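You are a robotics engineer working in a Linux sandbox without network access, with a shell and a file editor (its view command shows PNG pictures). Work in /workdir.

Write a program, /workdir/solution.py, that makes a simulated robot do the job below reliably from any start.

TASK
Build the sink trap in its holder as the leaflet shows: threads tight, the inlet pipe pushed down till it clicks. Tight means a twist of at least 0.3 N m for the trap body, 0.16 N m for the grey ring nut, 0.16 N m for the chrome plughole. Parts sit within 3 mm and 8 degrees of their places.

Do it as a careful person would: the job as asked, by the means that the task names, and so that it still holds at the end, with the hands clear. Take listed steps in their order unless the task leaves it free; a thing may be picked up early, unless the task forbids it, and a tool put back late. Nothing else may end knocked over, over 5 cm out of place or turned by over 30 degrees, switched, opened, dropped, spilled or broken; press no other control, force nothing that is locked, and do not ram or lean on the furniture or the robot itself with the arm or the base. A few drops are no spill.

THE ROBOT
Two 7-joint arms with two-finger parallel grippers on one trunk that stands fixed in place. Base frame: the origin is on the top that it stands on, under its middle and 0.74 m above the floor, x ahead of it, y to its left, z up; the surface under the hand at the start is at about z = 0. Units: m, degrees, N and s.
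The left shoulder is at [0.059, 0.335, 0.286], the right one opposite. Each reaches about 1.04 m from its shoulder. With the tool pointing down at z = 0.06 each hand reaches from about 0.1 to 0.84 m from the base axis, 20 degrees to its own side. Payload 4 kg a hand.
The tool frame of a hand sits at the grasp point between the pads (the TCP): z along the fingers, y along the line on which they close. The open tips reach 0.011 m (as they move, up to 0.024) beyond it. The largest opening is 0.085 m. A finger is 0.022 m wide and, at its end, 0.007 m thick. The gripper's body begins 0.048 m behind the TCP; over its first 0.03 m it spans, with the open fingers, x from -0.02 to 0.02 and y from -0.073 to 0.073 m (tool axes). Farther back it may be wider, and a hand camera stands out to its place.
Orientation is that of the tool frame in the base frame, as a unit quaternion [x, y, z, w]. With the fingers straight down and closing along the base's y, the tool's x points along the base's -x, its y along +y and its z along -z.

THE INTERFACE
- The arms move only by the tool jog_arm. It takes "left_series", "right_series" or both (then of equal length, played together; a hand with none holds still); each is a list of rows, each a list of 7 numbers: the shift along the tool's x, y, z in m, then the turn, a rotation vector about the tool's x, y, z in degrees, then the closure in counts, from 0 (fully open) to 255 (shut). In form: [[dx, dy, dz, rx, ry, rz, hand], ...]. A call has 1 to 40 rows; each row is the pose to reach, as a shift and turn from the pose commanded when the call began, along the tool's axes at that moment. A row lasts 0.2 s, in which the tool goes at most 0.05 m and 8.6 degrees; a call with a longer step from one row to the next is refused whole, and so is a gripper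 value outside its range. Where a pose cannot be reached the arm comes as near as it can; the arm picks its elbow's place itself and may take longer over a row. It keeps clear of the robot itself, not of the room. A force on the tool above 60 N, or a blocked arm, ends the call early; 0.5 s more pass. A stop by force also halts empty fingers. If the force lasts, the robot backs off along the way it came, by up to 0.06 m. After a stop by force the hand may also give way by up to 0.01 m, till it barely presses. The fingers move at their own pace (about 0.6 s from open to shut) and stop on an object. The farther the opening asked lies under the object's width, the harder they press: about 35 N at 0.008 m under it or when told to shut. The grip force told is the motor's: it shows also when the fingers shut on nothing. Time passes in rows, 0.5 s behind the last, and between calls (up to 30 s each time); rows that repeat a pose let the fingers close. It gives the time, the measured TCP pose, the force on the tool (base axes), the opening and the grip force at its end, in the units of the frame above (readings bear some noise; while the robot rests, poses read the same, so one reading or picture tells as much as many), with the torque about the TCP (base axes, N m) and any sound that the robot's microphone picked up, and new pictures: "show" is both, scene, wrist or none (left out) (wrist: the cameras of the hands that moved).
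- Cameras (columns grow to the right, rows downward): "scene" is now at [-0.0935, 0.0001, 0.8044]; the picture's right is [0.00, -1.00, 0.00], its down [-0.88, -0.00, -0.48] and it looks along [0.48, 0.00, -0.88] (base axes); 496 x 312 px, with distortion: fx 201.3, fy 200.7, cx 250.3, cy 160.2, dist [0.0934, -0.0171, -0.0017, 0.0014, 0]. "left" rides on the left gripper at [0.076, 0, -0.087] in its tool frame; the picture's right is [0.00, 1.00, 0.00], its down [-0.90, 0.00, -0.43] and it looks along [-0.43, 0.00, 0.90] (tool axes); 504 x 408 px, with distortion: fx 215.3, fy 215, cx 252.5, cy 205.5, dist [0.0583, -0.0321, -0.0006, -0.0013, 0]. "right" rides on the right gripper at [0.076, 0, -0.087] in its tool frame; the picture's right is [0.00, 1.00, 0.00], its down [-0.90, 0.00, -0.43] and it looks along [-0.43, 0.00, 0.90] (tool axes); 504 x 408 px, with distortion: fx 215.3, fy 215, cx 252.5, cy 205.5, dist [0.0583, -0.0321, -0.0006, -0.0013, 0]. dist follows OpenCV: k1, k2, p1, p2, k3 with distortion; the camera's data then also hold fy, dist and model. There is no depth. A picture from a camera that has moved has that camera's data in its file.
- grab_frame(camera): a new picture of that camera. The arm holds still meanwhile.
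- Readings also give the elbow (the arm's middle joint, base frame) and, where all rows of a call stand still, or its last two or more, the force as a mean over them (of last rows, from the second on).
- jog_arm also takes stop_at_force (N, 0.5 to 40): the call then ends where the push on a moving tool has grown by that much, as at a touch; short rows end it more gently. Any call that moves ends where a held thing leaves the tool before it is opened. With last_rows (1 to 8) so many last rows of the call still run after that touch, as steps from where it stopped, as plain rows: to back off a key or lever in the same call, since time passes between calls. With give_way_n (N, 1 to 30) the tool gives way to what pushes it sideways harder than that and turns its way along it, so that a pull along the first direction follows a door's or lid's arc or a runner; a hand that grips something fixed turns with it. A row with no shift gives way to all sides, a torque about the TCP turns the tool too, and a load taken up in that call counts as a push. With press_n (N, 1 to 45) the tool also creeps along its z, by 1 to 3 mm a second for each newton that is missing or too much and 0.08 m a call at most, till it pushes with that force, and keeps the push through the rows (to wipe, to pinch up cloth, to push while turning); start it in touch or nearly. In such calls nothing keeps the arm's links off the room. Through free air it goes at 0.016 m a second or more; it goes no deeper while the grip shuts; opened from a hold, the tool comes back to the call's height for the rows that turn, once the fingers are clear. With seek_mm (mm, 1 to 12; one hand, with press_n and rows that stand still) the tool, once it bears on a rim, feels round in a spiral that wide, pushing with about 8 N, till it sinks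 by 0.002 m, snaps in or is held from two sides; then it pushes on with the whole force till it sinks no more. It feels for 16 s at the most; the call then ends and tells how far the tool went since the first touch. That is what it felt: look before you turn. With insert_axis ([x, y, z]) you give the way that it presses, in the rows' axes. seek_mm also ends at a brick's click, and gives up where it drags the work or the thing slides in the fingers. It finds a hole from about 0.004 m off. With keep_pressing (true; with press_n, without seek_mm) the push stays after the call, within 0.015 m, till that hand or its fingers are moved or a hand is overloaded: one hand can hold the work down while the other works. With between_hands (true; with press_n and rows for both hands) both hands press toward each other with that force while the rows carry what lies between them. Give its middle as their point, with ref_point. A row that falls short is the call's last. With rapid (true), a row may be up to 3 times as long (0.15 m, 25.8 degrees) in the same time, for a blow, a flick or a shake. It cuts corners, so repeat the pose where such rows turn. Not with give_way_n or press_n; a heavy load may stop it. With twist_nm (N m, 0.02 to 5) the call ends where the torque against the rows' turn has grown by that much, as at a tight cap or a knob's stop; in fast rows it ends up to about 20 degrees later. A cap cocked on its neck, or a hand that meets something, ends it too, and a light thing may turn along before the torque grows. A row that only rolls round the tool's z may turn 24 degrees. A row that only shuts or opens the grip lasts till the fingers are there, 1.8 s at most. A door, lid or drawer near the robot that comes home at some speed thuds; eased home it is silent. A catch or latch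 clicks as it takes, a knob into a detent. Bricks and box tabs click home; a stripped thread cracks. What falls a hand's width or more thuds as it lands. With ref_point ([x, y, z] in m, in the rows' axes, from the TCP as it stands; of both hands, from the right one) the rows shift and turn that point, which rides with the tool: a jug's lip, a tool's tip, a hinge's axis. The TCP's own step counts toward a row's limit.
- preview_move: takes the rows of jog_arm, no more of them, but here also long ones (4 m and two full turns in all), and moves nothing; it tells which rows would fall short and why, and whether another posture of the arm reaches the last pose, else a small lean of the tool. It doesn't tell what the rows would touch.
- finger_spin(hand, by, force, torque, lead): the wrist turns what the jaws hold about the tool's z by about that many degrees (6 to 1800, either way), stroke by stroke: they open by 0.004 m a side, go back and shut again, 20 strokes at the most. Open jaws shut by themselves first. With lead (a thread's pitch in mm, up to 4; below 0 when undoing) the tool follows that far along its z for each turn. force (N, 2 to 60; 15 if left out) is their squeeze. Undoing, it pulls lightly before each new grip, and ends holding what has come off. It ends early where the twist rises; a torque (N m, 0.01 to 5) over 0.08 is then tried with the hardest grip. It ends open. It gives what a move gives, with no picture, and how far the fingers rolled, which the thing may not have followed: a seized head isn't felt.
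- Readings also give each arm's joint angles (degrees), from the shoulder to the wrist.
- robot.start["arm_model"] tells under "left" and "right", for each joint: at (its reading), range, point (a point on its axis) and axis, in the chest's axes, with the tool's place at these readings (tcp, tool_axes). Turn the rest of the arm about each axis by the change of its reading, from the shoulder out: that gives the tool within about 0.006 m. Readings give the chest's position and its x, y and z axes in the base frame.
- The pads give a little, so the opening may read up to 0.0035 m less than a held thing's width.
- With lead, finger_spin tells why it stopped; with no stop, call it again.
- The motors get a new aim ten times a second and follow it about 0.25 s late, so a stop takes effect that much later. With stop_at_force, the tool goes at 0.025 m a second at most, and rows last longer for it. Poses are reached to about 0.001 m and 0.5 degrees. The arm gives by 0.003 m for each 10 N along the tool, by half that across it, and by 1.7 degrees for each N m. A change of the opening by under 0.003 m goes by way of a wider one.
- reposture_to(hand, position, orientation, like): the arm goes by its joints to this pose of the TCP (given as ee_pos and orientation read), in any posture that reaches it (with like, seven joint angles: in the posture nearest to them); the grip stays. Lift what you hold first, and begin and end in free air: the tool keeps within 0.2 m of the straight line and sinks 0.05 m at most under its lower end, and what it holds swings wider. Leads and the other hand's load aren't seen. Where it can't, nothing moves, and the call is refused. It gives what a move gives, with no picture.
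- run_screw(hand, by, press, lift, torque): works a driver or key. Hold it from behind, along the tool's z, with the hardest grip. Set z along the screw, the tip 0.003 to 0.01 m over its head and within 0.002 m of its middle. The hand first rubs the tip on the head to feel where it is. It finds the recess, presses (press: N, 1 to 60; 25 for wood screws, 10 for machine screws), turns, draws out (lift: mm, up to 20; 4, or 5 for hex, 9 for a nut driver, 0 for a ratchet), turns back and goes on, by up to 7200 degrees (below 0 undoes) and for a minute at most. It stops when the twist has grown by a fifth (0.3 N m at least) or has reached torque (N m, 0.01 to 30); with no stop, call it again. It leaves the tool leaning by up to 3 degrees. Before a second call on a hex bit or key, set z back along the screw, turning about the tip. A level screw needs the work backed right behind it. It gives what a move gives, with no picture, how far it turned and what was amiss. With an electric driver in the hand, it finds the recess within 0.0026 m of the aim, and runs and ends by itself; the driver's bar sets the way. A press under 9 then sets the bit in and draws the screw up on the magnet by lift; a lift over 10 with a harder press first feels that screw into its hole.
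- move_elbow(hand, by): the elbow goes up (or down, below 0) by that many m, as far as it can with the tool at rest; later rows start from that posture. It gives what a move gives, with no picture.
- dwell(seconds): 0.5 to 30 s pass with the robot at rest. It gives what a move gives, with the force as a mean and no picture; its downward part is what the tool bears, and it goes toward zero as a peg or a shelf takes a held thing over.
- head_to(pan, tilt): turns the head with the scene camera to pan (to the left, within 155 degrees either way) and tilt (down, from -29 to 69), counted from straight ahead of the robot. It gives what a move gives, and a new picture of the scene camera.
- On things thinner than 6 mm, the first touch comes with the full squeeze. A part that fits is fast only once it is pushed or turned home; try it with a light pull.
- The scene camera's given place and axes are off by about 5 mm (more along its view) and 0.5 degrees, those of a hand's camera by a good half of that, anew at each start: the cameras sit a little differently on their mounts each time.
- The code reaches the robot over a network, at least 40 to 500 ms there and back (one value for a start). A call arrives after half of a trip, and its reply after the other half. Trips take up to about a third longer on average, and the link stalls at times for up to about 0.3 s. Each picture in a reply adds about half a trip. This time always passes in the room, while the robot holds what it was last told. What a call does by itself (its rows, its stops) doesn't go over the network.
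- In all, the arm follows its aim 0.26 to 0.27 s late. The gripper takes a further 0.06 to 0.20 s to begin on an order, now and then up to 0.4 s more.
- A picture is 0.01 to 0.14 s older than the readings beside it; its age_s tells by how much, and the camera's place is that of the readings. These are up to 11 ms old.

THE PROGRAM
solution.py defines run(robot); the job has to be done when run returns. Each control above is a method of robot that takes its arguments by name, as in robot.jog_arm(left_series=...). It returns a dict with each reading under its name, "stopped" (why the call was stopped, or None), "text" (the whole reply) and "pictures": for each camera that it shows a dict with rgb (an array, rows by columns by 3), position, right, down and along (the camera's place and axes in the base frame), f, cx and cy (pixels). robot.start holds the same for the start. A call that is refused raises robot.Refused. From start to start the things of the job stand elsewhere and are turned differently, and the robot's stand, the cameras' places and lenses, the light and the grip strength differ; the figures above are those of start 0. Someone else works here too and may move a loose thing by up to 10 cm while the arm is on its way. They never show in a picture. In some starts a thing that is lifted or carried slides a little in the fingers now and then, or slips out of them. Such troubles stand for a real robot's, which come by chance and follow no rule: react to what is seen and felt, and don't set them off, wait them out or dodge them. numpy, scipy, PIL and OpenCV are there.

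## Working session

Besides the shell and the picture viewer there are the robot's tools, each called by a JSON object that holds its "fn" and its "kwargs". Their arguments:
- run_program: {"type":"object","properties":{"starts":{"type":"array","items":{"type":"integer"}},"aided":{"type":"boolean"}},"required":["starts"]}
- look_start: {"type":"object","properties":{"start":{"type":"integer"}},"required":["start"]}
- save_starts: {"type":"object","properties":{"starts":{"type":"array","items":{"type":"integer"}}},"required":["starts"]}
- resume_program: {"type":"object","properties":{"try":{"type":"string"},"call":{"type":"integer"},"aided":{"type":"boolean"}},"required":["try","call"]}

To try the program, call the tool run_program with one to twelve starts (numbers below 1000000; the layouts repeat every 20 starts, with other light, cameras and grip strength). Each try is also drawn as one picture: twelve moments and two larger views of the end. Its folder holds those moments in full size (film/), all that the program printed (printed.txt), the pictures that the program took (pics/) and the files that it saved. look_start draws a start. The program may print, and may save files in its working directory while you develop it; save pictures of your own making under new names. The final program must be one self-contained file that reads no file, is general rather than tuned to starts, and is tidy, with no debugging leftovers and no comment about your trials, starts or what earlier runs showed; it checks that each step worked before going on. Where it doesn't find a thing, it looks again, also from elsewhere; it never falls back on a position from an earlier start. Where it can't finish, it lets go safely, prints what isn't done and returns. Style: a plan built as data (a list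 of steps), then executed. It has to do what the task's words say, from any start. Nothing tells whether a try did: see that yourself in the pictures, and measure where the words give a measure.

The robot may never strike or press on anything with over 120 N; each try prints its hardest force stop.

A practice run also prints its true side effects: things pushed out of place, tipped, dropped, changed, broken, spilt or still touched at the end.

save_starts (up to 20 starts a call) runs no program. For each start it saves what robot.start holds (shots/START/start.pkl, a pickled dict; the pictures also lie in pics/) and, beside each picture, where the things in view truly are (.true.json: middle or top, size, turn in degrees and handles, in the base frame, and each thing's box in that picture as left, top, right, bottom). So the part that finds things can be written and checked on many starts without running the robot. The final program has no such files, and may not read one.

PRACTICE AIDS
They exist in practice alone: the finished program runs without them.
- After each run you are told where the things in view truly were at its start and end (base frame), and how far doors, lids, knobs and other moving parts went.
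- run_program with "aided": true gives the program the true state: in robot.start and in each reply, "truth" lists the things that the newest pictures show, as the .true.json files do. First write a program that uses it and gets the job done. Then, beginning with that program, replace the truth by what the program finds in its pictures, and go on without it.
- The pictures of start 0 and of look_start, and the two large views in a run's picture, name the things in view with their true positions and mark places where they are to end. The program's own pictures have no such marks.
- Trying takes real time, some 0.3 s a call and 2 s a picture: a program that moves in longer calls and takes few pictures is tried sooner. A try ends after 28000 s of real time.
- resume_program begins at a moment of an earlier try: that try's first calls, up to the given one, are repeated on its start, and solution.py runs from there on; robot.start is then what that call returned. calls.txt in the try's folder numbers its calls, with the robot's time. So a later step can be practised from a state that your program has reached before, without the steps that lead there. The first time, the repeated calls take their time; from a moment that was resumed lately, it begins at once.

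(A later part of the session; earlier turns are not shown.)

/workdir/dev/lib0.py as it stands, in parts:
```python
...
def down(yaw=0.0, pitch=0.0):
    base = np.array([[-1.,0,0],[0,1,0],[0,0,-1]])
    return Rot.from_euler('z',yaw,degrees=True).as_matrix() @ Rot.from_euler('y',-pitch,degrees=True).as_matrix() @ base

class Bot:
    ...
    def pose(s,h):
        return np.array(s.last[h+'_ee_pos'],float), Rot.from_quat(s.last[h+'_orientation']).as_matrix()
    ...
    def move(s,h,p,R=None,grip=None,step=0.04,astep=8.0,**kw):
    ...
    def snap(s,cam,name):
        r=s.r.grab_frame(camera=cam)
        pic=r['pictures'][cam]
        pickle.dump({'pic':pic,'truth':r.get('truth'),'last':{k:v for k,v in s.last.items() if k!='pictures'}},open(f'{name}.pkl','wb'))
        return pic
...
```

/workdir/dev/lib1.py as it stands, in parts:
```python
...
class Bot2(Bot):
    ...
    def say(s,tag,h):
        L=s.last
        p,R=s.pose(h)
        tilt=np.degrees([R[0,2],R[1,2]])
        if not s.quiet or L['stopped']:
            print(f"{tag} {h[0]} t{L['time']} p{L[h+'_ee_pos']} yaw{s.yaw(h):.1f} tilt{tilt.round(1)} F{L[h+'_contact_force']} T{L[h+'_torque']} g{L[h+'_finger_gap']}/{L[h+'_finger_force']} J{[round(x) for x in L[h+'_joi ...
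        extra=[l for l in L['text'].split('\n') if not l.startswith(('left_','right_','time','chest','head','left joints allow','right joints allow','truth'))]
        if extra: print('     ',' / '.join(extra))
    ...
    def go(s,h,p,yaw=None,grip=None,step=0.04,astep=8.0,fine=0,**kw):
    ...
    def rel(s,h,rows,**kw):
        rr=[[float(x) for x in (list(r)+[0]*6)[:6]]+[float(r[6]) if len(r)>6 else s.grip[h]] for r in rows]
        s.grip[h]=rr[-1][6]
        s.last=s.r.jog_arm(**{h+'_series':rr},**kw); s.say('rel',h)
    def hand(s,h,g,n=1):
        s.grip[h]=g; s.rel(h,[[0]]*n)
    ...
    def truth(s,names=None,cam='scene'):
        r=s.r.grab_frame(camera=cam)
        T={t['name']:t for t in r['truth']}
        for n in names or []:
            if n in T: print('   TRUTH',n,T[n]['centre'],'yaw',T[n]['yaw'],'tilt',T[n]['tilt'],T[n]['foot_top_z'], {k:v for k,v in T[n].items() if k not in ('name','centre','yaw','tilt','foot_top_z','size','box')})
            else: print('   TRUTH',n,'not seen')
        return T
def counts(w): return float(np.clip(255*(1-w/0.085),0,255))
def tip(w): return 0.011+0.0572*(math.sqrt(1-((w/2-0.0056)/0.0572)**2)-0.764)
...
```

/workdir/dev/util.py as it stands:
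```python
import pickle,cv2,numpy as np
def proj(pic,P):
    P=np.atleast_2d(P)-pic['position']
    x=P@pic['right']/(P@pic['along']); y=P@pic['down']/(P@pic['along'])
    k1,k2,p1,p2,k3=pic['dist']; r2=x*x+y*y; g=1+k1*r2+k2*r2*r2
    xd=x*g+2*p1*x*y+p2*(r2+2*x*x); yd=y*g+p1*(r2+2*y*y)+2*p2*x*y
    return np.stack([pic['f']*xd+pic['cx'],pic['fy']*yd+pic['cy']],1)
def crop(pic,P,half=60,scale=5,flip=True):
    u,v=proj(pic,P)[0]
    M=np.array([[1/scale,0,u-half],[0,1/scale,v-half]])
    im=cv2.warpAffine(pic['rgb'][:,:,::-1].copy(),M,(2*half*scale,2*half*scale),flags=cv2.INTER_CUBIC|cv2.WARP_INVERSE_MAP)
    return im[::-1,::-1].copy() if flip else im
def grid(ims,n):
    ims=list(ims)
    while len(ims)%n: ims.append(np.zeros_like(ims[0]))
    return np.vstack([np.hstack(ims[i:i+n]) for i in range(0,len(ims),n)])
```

{"fn": "run_program", "kwargs": {"starts": [0], "aided": true}}

```text
start 0: the program ran to its end; ended at 169 s after 110 calls; force stops 0; side effects: none; picture: runs/005_start0/film.png
truly, at the start (base frame, m): trap bottom middle [0.401, 0.115, 0.026], turned -4.0 degrees; black sealing ring middle [0.26, 0.038, 0.012], turned -116.0 degrees; red seal middle [0.243, 0.147, 0.006], turned -42.0 degrees; blue stopper middle [0.349, -0.192, 0.014], turned 151.0 degrees; trap body middle [0.488, 0.224, 0.036], turned -7.0 degrees; grey ring nut middle [0.272, -0.132, 0.009], turned -175.0 degrees; inlet pipe middle [0.179, -0.251, 0.036], turned 103.0 degrees; chrome plughole middle [0.268, -0.226, 0.014], turned -169.0 degrees; trap leaflet middle [0.593, -0.127, 0.133], turned -93.0 degrees; red scrap tray middle [0.298, 0.36, 0.009], turned -90.0 degrees; seal rest middle [0.26, 0.038, 0.005], turned -116.0 degrees; cross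 handle middle [0.368, 0.54, 0.142], turned -90.0 degrees; brass tap head middle [0.368, 0.54, 0.111], turned -90.0 degrees; tap leaflet middle [0.631, 0.52, 0.133], turned -90.0 degrees
truly, at the end (base frame, m): trap bottom middle [0.381, 0.173, 0.026], turned -4.0 degrees; black sealing ring middle [0.259, 0.038, 0.012], turned -116.0 degrees; red seal middle [0.243, 0.147, 0.006], turned -42.0 degrees; blue stopper middle [0.35, -0.19, 0.014], turned 151.0 degrees; trap body middle [0.485, 0.224, 0.036], turned -7.0 degrees; grey ring nut middle [0.272, -0.134, 0.009], turned -174.0 degrees; inlet pipe middle [0.178, -0.251, 0.036], turned 103.0 degrees; chrome plughole middle [0.27, -0.229, 0.014], turned -168.0 degrees; seal rest middle [0.261, 0.037, 0.005], turned -116.0 degrees; trap leaflet middle [0.593, -0.127, 0.133], turned -93.0 degrees; red scrap tray middle [0.298, 0.36, 0.009], turned -90.0 degrees; pale dowel middle [0.258, -0.568, 0.049], turned -90.0 degrees; pale dowel middle [0.208, -0.568, 0.049], turned -90.0 degrees; pale dowel middle [0.158, -0.568, 0.049], turned -90.0 degrees; dark peg middle [0.258, -0.618, 0.065], turned -90.0 degrees
[0.2683, -0.2276, 0.1606] yaw-90.0 tilt[-0.1 -0.1] F[0.7, -0.4, -0.8] T[0.1, 0.03, -0.01] g0.0581/29.5 J[-36, 13, -70, 134, 18, 43, 44]
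go r t142.8 p[0.3646, -0.0293, 0.1726] yaw-90.0 tilt[0.1 0.1] F[-0.4, -0.8, -1.8] T[0.03, 0.01, -0.01] g0.0581/29.8 J[10, 35, -52, 101, 31, 60, 16]
   TRUTH chrome plughole [0.364, -0.03, 0.149] yaw -169.0 tilt 0 [0.136, 0.163] {}
go r t146.5 p[0.2671, -0.2252, 0.1588] yaw-90.0 tilt[0.  0.2] F[0.0, 0.1, -1.7] T[0.02, 0.0, 0.0] g0.0581/29.8 J[-36, 13, -71, 134, 18, 43, 42]
go r t148.2 p[0.2689, -0.2272, 0.0396] yaw-90.0 tilt[0.1 0.2] F[0.7, 0.8, -0.5] T[-0.04, 0.03, -0.01] g0.0581/29.3 J[6, 30, -26, 145, 60, 15, 2]
rel r t149.8 p[0.2694, -0.2274, 0.0393] yaw-90.0 tilt[ 0.2 -0.3] F[-0.1, 0.4, -0.8] T[0.04, -0.01, 0.01] g0.0776/0.1 J[6, 30, -26, 144, 59, 15, 2]
go r t151.4 p[0.2674, -0.2255, 0.1591] yaw-90.0 tilt[0.1 0.1] F[-0.5, 0.3, 0.1] T[-0.06, -0.01, -0.02] g0.0776/0.0 J[-36, 13, -70, 134, 18, 43, 43]
go r t152.9 p[0.3483, -0.1918, 0.1598] yaw-90.0 tilt[-0.2  0.2] F[-0.2, -0.3, 0.2] T[-0.02, -0.05, -0.04] g0.031/0.0 J[-20, 25, -59, 120, 27, 50, 35]
go r t154.3 p[0.35, -0.1932, 0.0413] yaw-90.0 tilt[-0.3  0.2] F[0.3, -0.4, -0.1] T[0.01, 0.04, 0.02] g0.031/0.0 J[-3, 38, -38, 128, 49, 30, 16]
go r t155.3 p[0.3496, -0.1921, 0.0419] yaw-90.0 tilt[ 0.4 -0.4] F[-0.4, 0.1, 0.3] T[0.01, -0.01, -0.04] g0.031/0.1 J[-2, 37, -38, 129, 50, 30, 14]
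rel r t157.5 p[0.3497, -0.1922, 0.0418] yaw-90.0 tilt[ 0.4 -0.2] F[-0.3, 0.6, 0.5] T[0.0, 0.02, 0.02] g0.0137/30.7 J[-2, 37, -38, 129, 50, 30, 14]
go r t159.0 p[0.3481, -0.1907, 0.1614] yaw-90.0 tilt[ 0.  -0.2] F[-0.3, -0.2, -1.2] T[0.0, -0.02, 0.01] g0.0137/30.6 J[-19, 25, -59, 120, 28, 50, 34]
go r t160.9 p[0.3645, -0.03, 0.1764] yaw-90.0 tilt[-0.1 -0.1] F[0.9, -0.3, 0.8] T[0.02, 0.03, 0.05] g0.0137/31.0 J[11, 34, -52, 100, 30, 61, 17]
   TRUTH blue stopper [0.364, -0.03, 0.149] yaw 151.0 tilt 0 [0.135, 0.163] {}
go r t164.1 p[0.3498, -0.1937, 0.1595] yaw-89.8 tilt[0.1 0.2] F[0.3, -0.2, 0.5] T[0.03, -0.01, -0.02] g0.0137/30.8 J[-20, 24, -58, 121, 28, 49, 35]
go r t165.5 p[0.3486, -0.1903, 0.0421] yaw-90.0 tilt[ 0.  -0.2] F[-0.5, 0.2, -0.3] T[0.02, -0.04, 0.02] g0.0137/31.0 J[-2, 37, -38, 128, 49, 30, 15]
rel r t167.1 p[0.3495, -0.1903, 0.0424] yaw-90.0 tilt[0. 0.] F[0.0, 0.1, 0.1] T[0.01, -0.02, -0.02] g0.0303/0.1 J[-2, 38, -38, 128, 49, 30, 15]
go r t168.5 p[0.3487, -0.1916, 0.1615] yaw-90.0 tilt[0.2 0. ] F[0.0, -0.7, 0.2] T[-0.01, 0.0, -0.04] g0.0309/0.1 J[-19, 24, -58, 120, 27, 49, 35]
```

```bash
cd /workdir; head -42 runs/005_start0/printed.txt | cut -c1-190; python3 - <<'E'
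import sys; sys.path.insert(0,'/workdir/dev')
from util import *
def side(pic,c,half=0.05,res=0.00022):
    n=int(2*half/res); g=(np.arange(n)+.5)*res-half
    v=np.array(c)-pic['position']; v[2]=0; v/=np.linalg.norm(v); r=np.cross(v,[0,0,1])
    Z,U=np.meshgrid(-g,g,indexing='ij')
    P=np.array(c)+U.reshape(-1,1)*r+Z.reshape(-1,1)*np.array([0,0,1])
    uv=proj(pic,P).astype(np.float32)
    im=cv2.remap(pic['rgb'][:,:,::-1].copy(),uv[:,0].reshape(n,n),uv[:,1].reshape(n,n),cv2.INTER_CUBIC)
    for k in range(-4,5):
        t=int((half+k*0.01)/res)
        cv2.line(im,(t,0),(t,8 if k else 16),(0,255,255)); cv2.line(im,(0,t),(8 if k else 16,t),(0,255,255)); cv2.line(im,(t,n-1),(t,n-9 if k else n-17),(0,255,255)); cv2.line(im,(n-1,t),(n-9 if k else n-17,t),(0,255,255))
    return im
ims=[];hs=[]
for n in ['trap bottom','trap body','red seal','black sealing ring','grey ring nut','chrome plughole','blue stopper']:
    d=pickle.load(open(f"/workdir/runs/005_start0/{n.replace(' ','_')}_side.pkl",'rb'))
    t=[t for t in d['truth'] if t['name']==n]
    c=t[0]['centre'] if t else [0.365,-0.03,0.15]
    ims.append(side(d['pic'],c))
    hs.append(pickle.load(open(f"/workdir/runs/005_start0/{n.replace(' ','_')}_held.pkl",'rb'))['pic']['rgb'][100:,100:404,::-1])
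cv2.imwrite('/workdir/pics/t.png',grid(ims,4))
cv2.imwrite('/workdir/pics/t2.png',grid(hs,4))
E
```

```text
go r t4.9 p[0.4175, -0.2578, 0.2793] yaw-166.9 tilt[-0.   0.2] F[0.3, -0.2, -0.2] T[0.0, 0.01, 0.01] g0.0854/0.0 J[-1, 10, -14, 101, 2, 69, -1]
go r t8.3 p[0.3598, -0.3, 0.2994] yaw-269.8 tilt[ 0.2 -0.4] F[-0.2, 0.1, -0.1] T[0.0, -0.03, 0.0] g0.0854/0.0 J[2, 0, -4, 108, 0, 72, -96]
move r t11.0 p[0.3658, -0.1999, 0.2811] yaw-270.2 tilt[ 0.2 52. ] F[-0.1, 0.0, 0.6] T[-0.01, 0.0, -0.02] g0.0854/0.0 J[-22, 23, 6, 123, -56, 85, -29]
move r t12.8 p[0.3626, -0.1084, 0.1823] yaw-270.4 tilt[-0.1 52. ] F[0.5, -0.1, 0.0] T[0.01, 0.03, 0.01] g0.0854/0.1 J[-12, 37, -1, 133, -74, 67, -11]
go l t16.0 p[0.3601, 0.2, 0.2495] yaw90.2 tilt[-0.2  0.1] F[0.0, 0.3, -0.3] T[0.02, -0.01, -0.03] g0.085/0.0 J[5, 8, -20, 110, 3, 63, 63]
go l t17.8 p[0.4007, 0.1137, 0.1603] yaw90.0 tilt[0.1 0.1] F[-0.2, -0.4, 0.3] T[0.0, 0.01, -0.02] g0.076/0.0 J[17, 25, -20, 107, 11, 50, 47]
go l t19.2 p[0.4014, 0.1161, 0.0448] yaw90.0 tilt[0.1 0.1] F[0.0, -0.4, -0.8] T[-0.01, 0.05, -0.02] g0.076/0.0 J[21, 37, -15, 114, 18, 31, 41]
go l t20.2 p[0.4013, 0.115, 0.045] yaw90.0 tilt[0.2 0.1] F[0.3, 0.4, -0.3] T[-0.01, -0.02, 0.01] g0.076/0.2 J[22, 37, -15, 114, 18, 31, 41]
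rel l t22.5 p[0.4013, 0.1152, 0.0448] yaw90.0 tilt[ 0.2 -0.4] F[-0.5, 0.2, 0.3] T[-0.02, 0.02, -0.01] g0.0485/0.0 J[21, 37, -15, 114, 18, 31, 42]
go l t23.9 p[0.4009, 0.1139, 0.1597] yaw90.0 tilt[0.2 0.1] F[0.1, 0.2, 0.3] T[-0.01, 0.0, -0.01] g0.0485/0.0 J[17, 25, -21, 107, 12, 50, 46]
go l t25.5 p[0.3648, -0.0307, 0.1689] yaw89.7 tilt[-0.5  0.3] F[-0.6, 0.9, 0.7] T[0.06, 0.03, 0.02] g0.0485/0.0 J[36, 32, -22, 92, 13, 59, 29]
   TRUTH trap bottom [0.381, 0.173, 0.026] yaw -4.0 tilt 0 [0.0, 0.052] {}
go l t28.4 p[0.4013, 0.1157, 0.1586] yaw90.0 tilt[ 0.2 -0.6] F[-0.7, -1.0, 0.2] T[0.02, 0.01, -0.03] g0.0485/0.1 J[16, 25, -22, 108, 12, 50, 47]
go l t29.8 p[0.4009, 0.116, 0.0456] yaw90.0 tilt[-0.3  0.2] F[-1.0, 0.6, -0.4] T[-0.05, -0.01, -0.01] g0.0485/0.0 J[21, 37, -16, 114, 19, 32, 40]
rel l t31.2 p[0.4006, 0.1161, 0.0454] yaw90.0 tilt[-0.2  0.2] F[0.2, 0.3, 0.7] T[-0.02, 0.0, -0.02] g0.0763/0.1 J[21, 37, -16, 114, 19, 32, 40]
go l t32.6 p[0.4004, 0.1151, 0.1616] yaw90.0 tilt[0.2 0.2] F[-0.1, -0.6, 1.0] T[-0.03, 0.02, 0.0] g0.0763/0.0 J[17, 24, -21, 107, 11, 50, 47]
go l t35.6 p[0.4874, 0.2236, 0.1581] yaw173.2 tilt[-0.2 -0.3] F[0.1, 0.4, 0.8] T[-0.01, -0.01, -0.04] g0.0726/0.0 J[15, 27, 2, 100, -1, 52, -6]
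go l t37.0 p[0.4882, 0.2243, 0.0701] yaw172.9 tilt[-0.3  0.3] F[-0.5, 0.1, 1.3] T[-0.03, -0.01, 0.0] g0.0726/0.1 J[15, 36, 2, 106, -1, 39, -6]
go l t38.1 p[0.4882, 0.2234, 0.0708] yaw172.9 tilt[0.5 0.2] F[-0.8, -0.1, 0.8] T[0.0, 0.02, -0.03] g0.0726/0.2 J[15, 36, 2, 106, -1, 38, -6]
rel l t40.9 p[0.488, 0.2239, 0.0708] yaw172.9 tilt[ 0.3 -0.1] F[0.3, 0.2, 0.1] T[-0.02, 0.01, 0.0] g0.0527/34.0 J[15, 36, 1, 106, -1, 38, -5]
go l t42.3 p[0.487, 0.2247, 0.161] yaw172.9 tilt[ 0.3 -0.1] F[0.7, -0.1, 0.0] T[0.01, 0.0, 0.02] g0.0527/34.3 J[15, 27, 1, 101, -1, 52, -6]
go l t45.3 p[0.3667, -0.0318, 0.1829] yaw90.5 tilt[-0.2  0.2] F[-0.5, -0.8, -2.0] T[-0.04, 0.02, -0.01] g0.0527/34.4 J[35, 31, -22, 91, 13, 61, 29]
   TRUTH trap body [0.366, -0.031, 0.149] yaw -90.0 tilt 1 [0.113, 0.186] {}
go l t49.6 p[0.4901, 0.225, 0.1603] yaw172.7 tilt[ 0. -0.] F[-0.3, 0.9, -1.2] T[-0.01, -0.04, -0.05] g0.0527/34.2 J[14, 27, 1, 100, 0, 53, -6]
go l t51.1 p[0.4874, 0.2234, 0.0721] yaw173.1 tilt[0.  0.1] F[0.4, -0.3, -0.1] T[-0.01, -0.01, 0.04] g0.0527/34.4 J[14, 36, 1, 106, -1, 38, -6]
rel l t52.7 p[0.4874, 0.2234, 0.0721] yaw173.1 tilt[0.  0.1] F[0.1, 0.0, -0.8] T[0.0, -0.01, -0.01] g0.0724/0.2 J[14, 36, 1, 106, -1, 38, -6]
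go l t54.2 p[0.4878, 0.2242, 0.1601] yaw173.1 tilt[ 0. -0.] F[0.3, -0.2, -0.4] T[-0.02, 0.0, 0.0] g0.0724/0.1 J[14, 27, 1, 100, 0, 52, -6]
go l t57.2 p[0.2419, 0.1479, 0.1593] yaw89.7 tilt[ 0.2 -0.2] F[-1.0, 0.2, 0.2] T[-0.07, -0.01, -0.01] g0.0587/0.1 J[22, 8, -26, 131, 5, 42, 39]
go l t58.9 p[0.2434, 0.1471, 0.0275] yaw89.8 tilt[-0.4  0.1] F[0.0, -0.1, 1.0] T[-0.04, 0.0, -0.02] g0.0587/0.0 J[38, 31, -8, 141, 25, 10, 20]
go l t59.9 p[0.2431, 0.146, 0.0274] yaw90.5 tilt[0.3 0. ] F[-0.1, 0.8, 0.0] T[0.01, -0.04, 0.0] g0.0587/0.1 J[40, 31, -7, 141, 25, 9, 19]
rel l t62.1 p[0.2431, 0.1472, 0.0276] yaw90.5 tilt[0.3 0. ] F[0.6, -1.4, -0.4] T[0.01, 0.0, -0.02] g0.0405/31.6 J[40, 31, -7, 141, 25, 9, 19]
go l t63.8 p[0.2423, 0.1465, 0.1608] yaw90.0 tilt[ 0. -0.] F[-0.1, 0.9, -0.9] T[0.04, 0.04, -0.01] g0.0405/31.7 J[21, 8, -26, 131, 5, 42, 39]
go l t65.9 p[0.3657, -0.0314, 0.171] yaw90.0 tilt[ 0.1 -0.1] F[0.1, -0.1, -0.7] T[-0.01, 0.0, -0.02] g0.0405/31.5 J[35, 32, -23, 92, 14, 58, 28]
   TRUTH red seal [0.366, -0.031, 0.15] yaw -42.0 tilt 2 [0.143, 0.156] {}
go l t69.4 p[0.2419, 0.1479, 0.16] yaw90.0 tilt[ 0. -0.] F[0.4, -0.2, -0.4] T[0.0, 0.01, 0.0] g0.0405/31.1 J[20, 8, -27, 131, 6, 42, 39]
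go l t71.1 p[0.2432, 0.1469, 0.0298] yaw89.9 tilt[0. 0.] F[0.6, 0.1, 0.0] T[0.01, -0.02, 0.02] g0.0405/31.6 J[38, 31, -9, 141, 26, 10, 18]
rel l t72.7 p[0.2433, 0.1469, 0.0299] yaw89.8 tilt[-0.5  0. ] F[-0.2, -0.2, 0.3] T[0.02, 0.02, 0.01] g0.0582/0.0 J[37, 31, -10, 140, 26, 11, 19]
go l t74.3 p[0.2429, 0.147, 0.1595] yaw89.8 tilt[ 0.2 -0. ] F[-0.8, -0.9, 0.0] T[-0.03, 0.03, 0.06] g0.0582/0.2 J[20, 8, -28, 131, 6, 42, 38]
go l t76.9 p[0.2604, 0.0377, 0.1603] yaw154.2 tilt[0.1 0.2] F[-1.2, 0.3, 0.7] T[0.0, -0.01, 0.03] g0.0784/0.1 J[43, 19, -16, 116, 7, 47, -37]
go l t78.5 p[0.2594, 0.038, 0.0259] yaw153.8 tilt[0.1 0.1] F[0.2, 0.1, 0.0] T[0.0, -0.02, 0.0] g0.0784/0.0 J[49, 36, -9, 124, 14, 21, -44]
go l t79.5 p[0.2606, 0.0384, 0.0265] yaw154.2 tilt[-0.2 -0.1] F[0.3, 0.8, 0.6] T[-0.03, -0.01, 0.02] g0.0784/0.1 J[48, 36, -9, 124, 14, 22, -43]
rel l t81.8 p[0.2604, 0.0384, 0.0264] yaw154.2 tilt[-0.2 -0.1] F[-0.7, 0.0, 0.0] T[0.0, -0.02, 0.0] g0.0594/28.1 J[48, 36, -9, 124, 14, 22, -43]
```

View /workdir/pics/t.png

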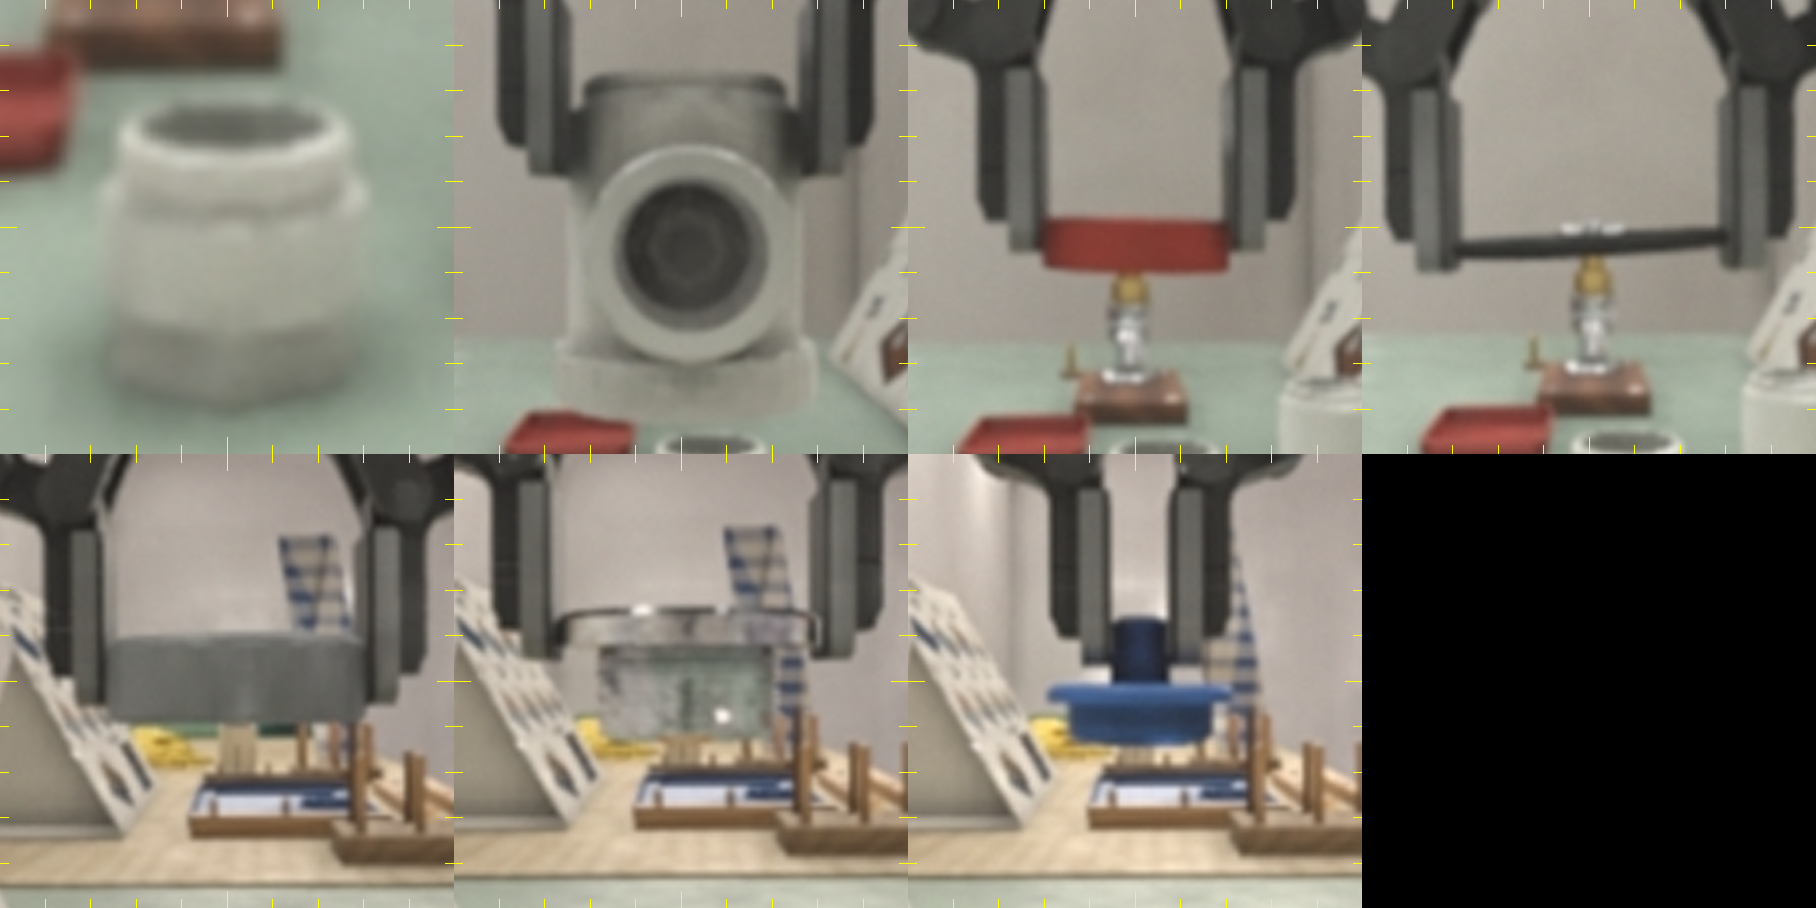

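View /workdir/pics/t2.png

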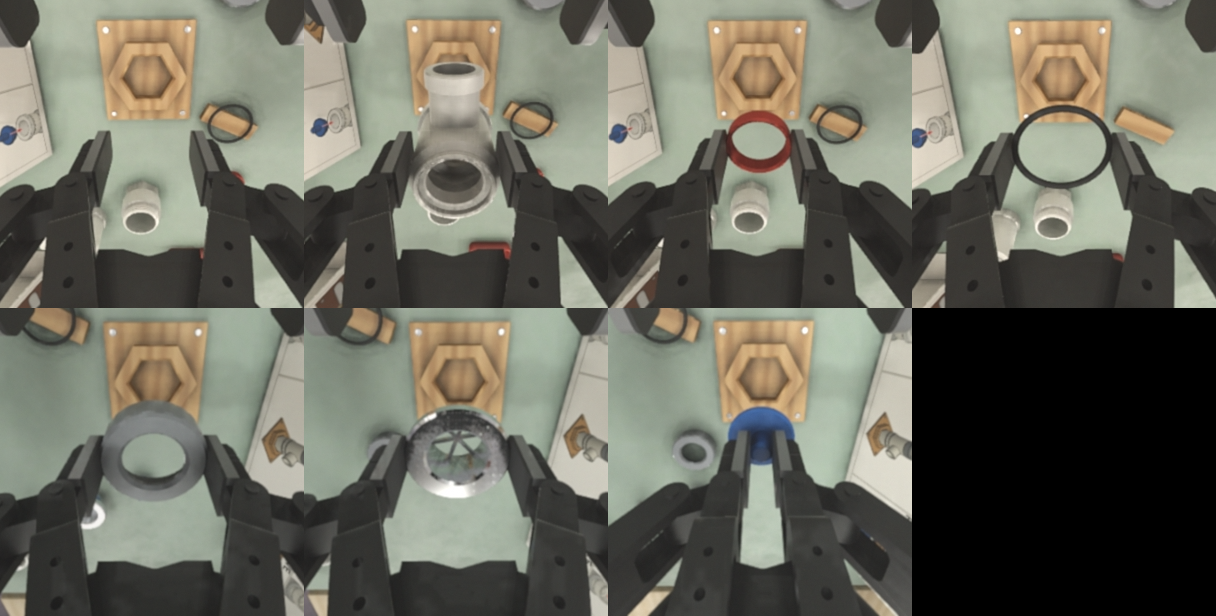

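```bash
cd /workdir
cat >> dev/lib1.py <<'E'
def pick(b,h,n,w,ztip,yaw,T,zs=0.14,sq=0.010):
    p=np.array(T[n]['centre'])
    for k in range(3):
        b.go(h,[p[0],p[1],zs],yaw,grip=counts(w+0.020))
        t=b.truth([n],h)[n]; q=np.array(t['centre'])
        if n=='trap body':
            a=math.radians(t['yaw']); q[:2]-=0*np.array([math.cos(a),math.sin(a)])
        if np.linalg.norm(q-p)<0.003: break
        p=q
    b.go(h,[p[0],p[1],ztip+tip(w)],yaw)
    b.hand(h,counts(w-sq),3)
    off=b.pose(h)[0]-np.array([p[0],p[1],t['foot_top_z'][0]])
    b.go(h,[p[0],p[1],zs],yaw)
    return off[2]
H=np.array([0.3646,-0.0306])
E
cat > dev/e4.py <<'E'
def run(robot):
    b=Bot2(robot,robot.start)
    T={t['name']:t for t in robot.start['truth']}
    b.quiet=True
    b.go('right',[0.36,-0.3,0.3],-270)
    b.move('right',[0.365,-0.2,0.28],down(90,65))
    b.move('right',[0.365,-0.16,0.15],down(90,62))
    b.go('left',[0.36,0.2,0.25],90)
    h='left'
    dz=pick(b,h,'trap bottom',0.058,0.028,86,T)
    b.quiet=False
    b.go(h,[*H,0.10],120)
    b.go(h,[*H,dz+0.024],120)
    b.snap('right','b0'); b.snap(h,'b0w')
    b.rel(h,[[0,0,0.024]],stop_at_force=6)
    b.snap('right','b1'); b.truth(['trap bottom'],h)
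    b.hand(h,counts(0.075),2)
    b.go(h,[*H,0.14],120); b.truth(['trap bottom'],h); b.snap(h,'b2w')
    b.quiet=True
    dz=pick(b,h,'black sealing ring',0.060,0.009,154,T)
    b.quiet=False
    print('dz',dz)
    b.go(h,[*H,0.14],90)
    b.go(h,[*H,dz+0.060],90)
    b.snap('right','r0'); b.snap(h,'r0w'); b.truth(['black sealing ring'],h)
    b.rel(h,[[0,0,0.024]],stop_at_force=3)
    b.snap('right','r1'); b.truth(['black sealing ring'],h)
    b.hand(h,counts(0.075),2)
    b.go(h,[*H,0.14],90); b.truth(['trap bottom','black sealing ring'],h); b.snap(h,'r2w'); b.snap('right','r2')
    b.quiet=True
    dz=pick(b,h,'trap body',0.052,0.054,173,T,zs=0.16)
    b.quiet=False
    print('dz',dz)
    b.go(h,[*H,0.16],180)
    b.go(h,[*H,dz+0.064],180)
    b.snap('right','t0'); b.snap(h,'t0w'); b.truth(['trap body'],h)
    b.rel(h,[[0,0,0.024]],stop_at_force=5)
    b.snap('right','t1'); b.truth(['trap body'],h)
E
cat dev/lib0.py dev/kin.py dev/lib1.py dev/e4.py > solution.py
```

```text
(no output)
```

{"fn": "run_program", "kwargs": {"starts": [0], "aided": true}}

```text
start 0: the program ran to its end; ended at 70 s after 52 calls; force stops 0; side effects: trap body is still touched; picture: runs/006_start0/film.png
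truly, at the start (base frame, m): trap bottom middle [0.401, 0.115, 0.026], turned -4.0 degrees; black sealing ring middle [0.26, 0.038, 0.012], turned -116.0 degrees; red seal middle [0.243, 0.147, 0.006], turned -42.0 degrees; blue stopper middle [0.349, -0.192, 0.014], turned 151.0 degrees; trap body middle [0.488, 0.224, 0.036], turned -7.0 degrees; grey ring nut middle [0.272, -0.132, 0.009], turned -175.0 degrees; inlet pipe middle [0.179, -0.251, 0.036], turned 103.0 degrees; chrome plughole middle [0.268, -0.226, 0.014], turned -169.0 degrees; trap leaflet middle [0.593, -0.127, 0.133], turned -93.0 degrees; red scrap tray middle [0.298, 0.36, 0.009], turned -90.0 degrees; seal rest middle [0.26, 0.038, 0.005], turned -116.0 degrees; cross handle middle [0.368, 0.54, 0.142], turned -90.0 degrees; brass tap head middle [0.368, 0.54, 0.111], turned -90.0 degrees; tap leaflet middle [0.631, 0.52, 0.133], turned -90.0 degrees
truly, at the end (base frame, m): trap bottom middle [0.369, 0.133, 0.03], turned 5.0 degrees; black sealing ring middle [0.364, -0.033, 0.023], turned -180.0 degrees; red seal middle [0.243, 0.147, 0.006], turned -42.0 degrees; blue stopper middle [0.349, -0.192, 0.014], turned 151.0 degrees; trap body middle [0.364, -0.031, 0.077], turned 0.0 degrees; grey ring nut middle [0.272, -0.132, 0.009], turned -175.0 degrees; inlet pipe middle [0.179, -0.251, 0.036], turned 103.0 degrees; chrome plughole middle [0.268, -0.226, 0.014], turned -169.0 degrees; seal rest middle [0.26, 0.037, 0.005], turned -116.0 degrees; trap leaflet middle [0.593, -0.127, 0.133], turned -93.0 degrees; red scrap tray middle [0.298, 0.36, 0.009], turned -90.0 degrees; pale dowel middle [0.258, -0.568, 0.049], turned -90.0 degrees
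8 tilt[-0.3  0. ] F[-0.8, -0.1, -0.7] T[-0.02, -0.01, -0.01] g0.0481/0.2 J[43, 39, -10, 99, 9, 43, 3]
rel l t29.9 p[0.3639, -0.031, 0.0487] yaw119.8 tilt[-0.3  0. ] F[0.1, -0.8, -0.8] T[0.0, 0.04, 0.0] g0.0481/0.2 J[44, 42, -9, 100, 10, 40, 2]
   TRUTH trap bottom [0.369, 0.133, 0.03] yaw 5.0 tilt 76 [-0.015, 0.075] {}
rel l t32.4 p[0.3638, -0.031, 0.0486] yaw119.8 tilt[-0.3  0. ] F[0.6, 0.2, -0.9] T[0.0, -0.01, 0.0] g0.0752/0.0 J[44, 42, -9, 100, 10, 39, 2]
go l t33.8 p[0.3653, -0.0306, 0.1403] yaw120.3 tilt[-0.  -0.3] F[0.6, 0.1, 0.9] T[-0.03, -0.03, 0.0] g0.0752/0.1 J[42, 33, -11, 96, 8, 52, 4]
   TRUTH trap bottom [0.369, 0.133, 0.03] yaw 5.0 tilt 76 [-0.015, 0.075] {}
   TRUTH black sealing ring [0.26, 0.038, 0.012] yaw -116.0 tilt 0 [0.01, 0.014] {}
dz 0.0174
go l t44.5 p[0.3643, -0.0306, 0.1394] yaw90.0 tilt[-0.2 -0.4] F[0.1, -0.1, 0.3] T[-0.02, 0.02, -0.01] g0.0594/28.3 J[37, 34, -19, 95, 12, 53, 30]
go l t45.7 p[0.3642, -0.0302, 0.0774] yaw90.2 tilt[-0.1  0.2] F[-0.1, 0.5, 0.4] T[0.03, -0.01, -0.01] g0.0594/28.9 J[39, 40, -16, 99, 15, 44, 27]
   TRUTH black sealing ring [0.364, -0.031, 0.063] yaw -179.0 tilt 2 [0.06, 0.066] {}
rel l t48.9 p[0.3642, -0.0301, 0.0536] yaw90.0 tilt[-0.1  0.2] F[0.7, 0.6, 0.2] T[-0.04, 0.0, 0.03] g0.0594/28.6 J[40, 42, -16, 100, 16, 41, 26]
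   TRUTH black sealing ring [0.364, -0.031, 0.039] yaw -179.0 tilt 2 [0.036, 0.041] {}
rel l t51.4 p[0.3641, -0.0304, 0.0535] yaw90.0 tilt[-0.1  0.2] F[-0.2, -1.3, 0.1] T[0.01, 0.0, -0.03] g0.075/0.0 J[40, 42, -16, 100, 16, 41, 26]
go l t52.8 p[0.3651, -0.0304, 0.1412] yaw90.2 tilt[0.2 0.1] F[-0.4, 0.6, -0.1] T[-0.01, -0.02, 0.0] g0.0755/0.1 J[38, 34, -19, 95, 13, 53, 29]
   TRUTH trap bottom [0.369, 0.133, 0.03] yaw 5.0 tilt 76 [-0.015, 0.075] {}
   TRUTH black sealing ring [0.364, -0.033, 0.023] yaw -180.0 tilt 3 [0.019, 0.027] {}
   TRUTH trap body [0.488, 0.224, 0.036] yaw -7.0 tilt 0 [0.0, 0.072] {}
dz 0.076
go l t65.0 p[0.365, -0.0305, 0.1597] yaw180.1 tilt[0.3 0. ] F[0.4, -0.6, -0.3] T[0.02, 0.03, 0.0] g0.0524/31.5 J[52, 30, 4, 94, -2, 55, -48]
go l t66.0 p[0.3647, -0.0301, 0.1409] yaw180.1 tilt[-0.2 -0.2] F[0.4, 0.3, -0.7] T[0.0, -0.02, 0.0] g0.0524/31.1 J[52, 32, 3, 96, -3, 52, -47]
   TRUTH trap body [0.364, -0.03, 0.102] yaw 0.0 tilt 1 [0.065, 0.138] {}
rel l t69.0 p[0.3642, -0.0308, 0.1167] yaw180.0 tilt[-0.2 -0.2] F[-0.5, 0.0, 0.0] T[-0.01, -0.02, 0.01] g0.0524/31.3 J[52, 34, 3, 97, -3, 49, -47]
   TRUTH trap body [0.364, -0.031, 0.077] yaw 0.0 tilt 1 [0.041, 0.114] {}
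```

```bash
cd /workdir; head -12 runs/006_start0/printed.txt | cut -c1-220; head -24 runs/006_start0/calls.txt | tr '\n' ';'; ls runs/006_start0/pics/*.png | tr '\n' ' '; python3 - <<'E'
import sys,glob; sys.path.insert(0,'/workdir/dev')
from util import *
fs=sorted(glob.glob('/workdir/runs/006_start0/pics/*_left.png'))[1:4]
cv2.imwrite('/workdir/pics/t.png',grid([cv2.imread(f) for f in fs],3))
E
```

```text
   TRUTH trap bottom [0.401, 0.115, 0.026] yaw -4.0 tilt 0 [0.0, 0.052] {}
go l t25.4 p[0.3657, -0.0304, 0.0994] yaw119.7 tilt[0.1 0.2] F[-0.2, -0.5, -0.6] T[-0.04, 0.0, 0.02] g0.0481/0.1 J[43, 36, -10, 98, 9, 46, 3]
go l t27.2 p[0.3646, -0.0309, 0.0726] yaw119.8 tilt[-0.3  0. ] F[-0.8, -0.1, -0.7] T[-0.02, -0.01, -0.01] g0.0481/0.2 J[43, 39, -10, 99, 9, 43, 3]
rel l t29.9 p[0.3639, -0.031, 0.0487] yaw119.8 tilt[-0.3  0. ] F[0.1, -0.8, -0.8] T[0.0, 0.04, 0.0] g0.0481/0.2 J[44, 42, -9, 100, 10, 40, 2]
   TRUTH trap bottom [0.369, 0.133, 0.03] yaw 5.0 tilt 76 [-0.015, 0.075] {}
rel l t32.4 p[0.3638, -0.031, 0.0486] yaw119.8 tilt[-0.3  0. ] F[0.6, 0.2, -0.9] T[0.0, -0.01, 0.0] g0.0752/0.0 J[44, 42, -9, 100, 10, 39, 2]
go l t33.8 p[0.3653, -0.0306, 0.1403] yaw120.3 tilt[-0.  -0.3] F[0.6, 0.1, 0.9] T[-0.03, -0.03, 0.0] g0.0752/0.1 J[42, 33, -11, 96, 8, 52, 4]
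   TRUTH trap bottom [0.369, 0.133, 0.03] yaw 5.0 tilt 76 [-0.015, 0.075] {}
   TRUTH black sealing ring [0.26, 0.038, 0.012] yaw -116.0 tilt 0 [0.01, 0.014] {}
dz 0.0174
go l t44.5 p[0.3643, -0.0306, 0.1394] yaw90.0 tilt[-0.2 -0.4] F[0.1, -0.1, 0.3] T[-0.02, 0.02, -0.01] g0.0594/28.3 J[37, 34, -19, 95, 12, 53, 30]
go l t45.7 p[0.3642, -0.0302, 0.0774] yaw90.2 tilt[-0.1  0.2] F[-0.1, 0.5, 0.4] T[0.03, -0.01, -0.01] g0.0594/28.9 J[39, 40, -16, 99, 15, 44, 27]
1 4.9 s jog_arm;2 8.3 s jog_arm;3 11.0 s jog_arm;4 12.8 s jog_arm;5 16.1 s jog_arm;6 17.7 s jog_arm;7 18.0 s grab_frame;8 19.6 s jog_arm;9 21.4 s jog_arm;10 22.8 s jog_arm;11 25.4 s jog_arm;12 27.2 s jog_arm;13 27.5 s grab_frame;14 27.9 s grab_frame;15 29.9 s jog_arm;16 30.1 s grab_frame;17 30.6 s grab_frame;18 32.4 s jog_arm;19 33.8 s jog_arm;20 34.1 s grab_frame;21 34.5 s grab_frame;22 36.5 s jog_arm;23 36.8 s grab_frame;24 38.5 s jog_arm;runs/006_start0/pics/000_left.png runs/006_start0/pics/000_right.png runs/006_start0/pics/000_scene.png runs/006_start0/pics/009_left.png runs/006_start0/pics/017_right.png runs/006_start0/pics/018_left.png runs/006_start0/pics/020_right.png runs/006_start0/pics/021_left.png runs/006_start0/pics/025_left.png runs/006_start0/pics/026_left.png runs/006_start0/pics/028_left.png runs/006_start0/pics/036_right.png runs/006_start0/pics/037_left.png runs/006_start0/pics/038_left.png runs/006_start0/pics/040_right.png runs/006_start0/pics/041_left.png runs/006_start0/pics/045_left.png runs/006_start0/pics/046_left.png runs/006_start0/pics/047_right.png runs/006_start0/pics/050_left.png runs/006_start0/pics/057_right.png runs/006_start0/pics/058_left.png runs/006_start0/pics/059_left.png runs/006_start0/pics/062_right.png runs/006_start0/pics/063_left.png 
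```

View /workdir/pics/t.png

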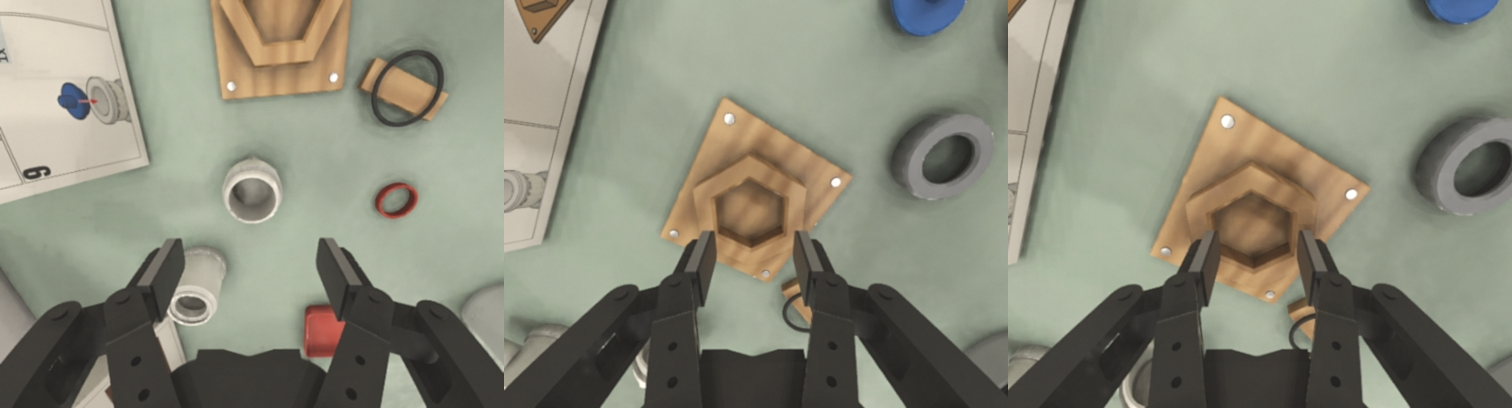

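```bash
cd /workdir; ls runs/006_start0/film; python3 - <<'E'
import sys,glob; sys.path.insert(0,'/workdir/dev')
from util import *
fs=sorted(glob.glob('/workdir/runs/006_start0/film/*.png'))[2:6]
ims=[cv2.resize(cv2.imread(f)[110:260,220:420],None,fx=2,fy=2,interpolation=cv2.INTER_CUBIC) for f in fs]
d=pickle.load(open('/workdir/runs/005_start0/trap_bottom_pre.pkl','rb'))
print([t for t in d['truth'] if t['name']=='trap bottom'])
ims.append(cv2.resize(d['pic']['rgb'][:,:,::-1],(400,300)))
cv2.imwrite('/workdir/pics/t.png',grid(ims,5))
E
```

```text
00_0s.png
01_8s.png
02_16s.png
03_22s.png
04_27s.png
05_32s.png
06_45s.png
07_52s.png
08_57s.png
09_63s.png
10_69s.png
11_70s.png
[{'name': 'trap bottom', 'centre': [0.381, 0.173, 0.026], 'size': [0.058, 0.058, 0.052], 'yaw': -4.0, 'tilt': 0, 'foot_top_z': [0.0, 0.052]}]
```

View /workdir/pics/t.png

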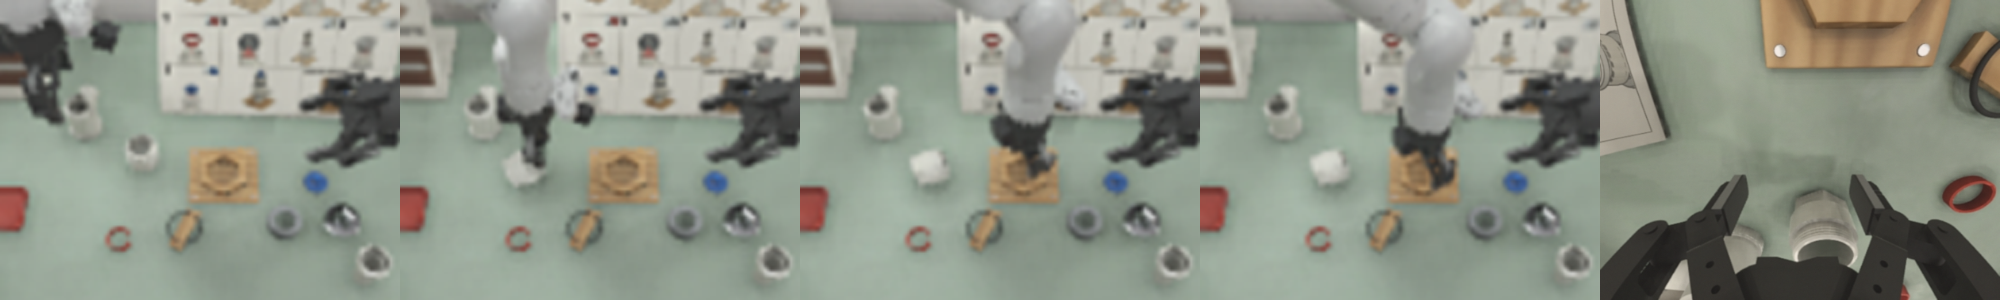

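```bash
cd /workdir; cat > dev/e5.py <<'E'
def run(robot):
    b=Bot2(robot,robot.start)
    h='left'; n='trap bottom'; w=0.058
    b.grip[h]=counts(w+0.02)
    b.say('start',h)
    b.go(h,[0.401,0.115,0.028+tip(w)],86); b.truth([n],h)
    b.hand(h,counts(w-0.01),3); b.truth([n],h)
    b.go(h,[0.401,0.115,0.14],86); b.truth([n],h)
E
cat dev/lib0.py dev/kin.py dev/lib1.py dev/e5.py > solution.py
```

```text
(no output)
```

{"fn": "resume_program", "kwargs": {"try": "runs/006_start0", "call": 7, "aided": true}}

```text
start 0: the program ran to its end; ended at 24 s after 6 calls; force stops 0; side effects: none; picture: runs/007_start0/film.png
truly, at the start (base frame, m): trap bottom middle [0.401, 0.115, 0.026], turned -4.0 degrees; black sealing ring middle [0.26, 0.038, 0.012], turned -116.0 degrees; red seal middle [0.243, 0.147, 0.006], turned -42.0 degrees; blue stopper middle [0.349, -0.192, 0.014], turned 151.0 degrees; trap body middle [0.488, 0.224, 0.036], turned -7.0 degrees; grey ring nut middle [0.272, -0.132, 0.009], turned -175.0 degrees; inlet pipe middle [0.179, -0.251, 0.036], turned 103.0 degrees; chrome plughole middle [0.268, -0.226, 0.014], turned -169.0 degrees; trap leaflet middle [0.593, -0.127, 0.133], turned -93.0 degrees; red scrap tray middle [0.298, 0.36, 0.009], turned -90.0 degrees; seal rest middle [0.26, 0.038, 0.005], turned -116.0 degrees; cross handle middle [0.368, 0.54, 0.142], turned -90.0 degrees; brass tap head middle [0.368, 0.54, 0.111], turned -90.0 degrees; tap leaflet middle [0.631, 0.52, 0.133], turned -90.0 degrees
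truly, at the end (base frame, m): trap bottom middle [0.369, 0.128, 0.029], turned 12.0 degrees; black sealing ring middle [0.26, 0.038, 0.012], turned -116.0 degrees; red seal middle [0.243, 0.147, 0.006], turned -42.0 degrees; blue stopper middle [0.349, -0.192, 0.014], turned 151.0 degrees; trap body middle [0.488, 0.224, 0.036], turned -7.0 degrees; grey ring nut middle [0.272, -0.132, 0.009], turned -175.0 degrees; inlet pipe middle [0.179, -0.251, 0.036], turned 103.0 degrees; chrome plughole middle [0.268, -0.226, 0.014], turned -169.0 degrees; seal rest middle [0.26, 0.038, 0.005], turned -116.0 degrees; trap leaflet middle [0.593, -0.127, 0.133], turned -93.0 degrees; red scrap tray middle [0.298, 0.36, 0.009], turned -90.0 degrees; brass tap head middle [0.368, 0.54, 0.111], turned -90.0 degrees; pale dowel middle [0.258, -0.568, 0.049], turned -90.0 degrees
start l t17.7 p[0.401, 0.1141, 0.1397] yaw86.0 tilt[0.3 0.2] F[0.2, 0.3, -0.2] T[-0.01, 0.0, 0.01] g0.0784/0.0 J[18, 27, -20, 109, 13, 47, 49]
      taken
go l t19.3 p[0.4013, 0.1168, 0.0488] yaw86.1 tilt[-0.7  0.3] F[0.3, 0.5, -1.0] T[-0.11, 0.09, 0.03] g0.0797/0.2 J[20, 37, -16, 113, 18, 33, 46]
   TRUTH trap bottom [0.364, 0.148, 0.035] yaw -6.0 tilt 50 [-0.012, 0.082] {}
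rel l t21.6 p[0.4012, 0.1156, 0.0479] yaw86.1 tilt[-0.1  0.1] F[-0.1, -0.1, -0.7] T[0.01, 0.01, 0.0] g0.0485/0.1 J[21, 37, -16, 114, 18, 32, 45]
   TRUTH trap bottom [0.366, 0.143, 0.033] yaw -2.0 tilt 65 [-0.014, 0.08] {}
go l t23.7 p[0.4008, 0.115, 0.1406] yaw86.0 tilt[-0.1 -0.2] F[1.0, 0.5, -0.1] T[-0.01, 0.0, -0.01] g0.0485/0.1 J[16, 27, -21, 108, 12, 47, 50]
   TRUTH trap bottom [0.369, 0.128, 0.029] yaw 12.0 tilt 90 [-0.011, 0.069] {}
```

```bash
cd /workdir; cat > dev/e5.py <<'E'
def run(robot):
    b=Bot2(robot,robot.start)
    h='left'; n='trap bottom'; w=0.058
    b.grip[h]=counts(w+0.02); b.quiet=True
    for z in (0.125,0.11,0.095,0.08):
        b.go(h,[0.401,0.115,z],86); print(z,b.last['time']); b.truth([n],h)
E
cat dev/lib0.py dev/kin.py dev/lib1.py dev/e5.py > solution.py
```

```text
(no output)
```

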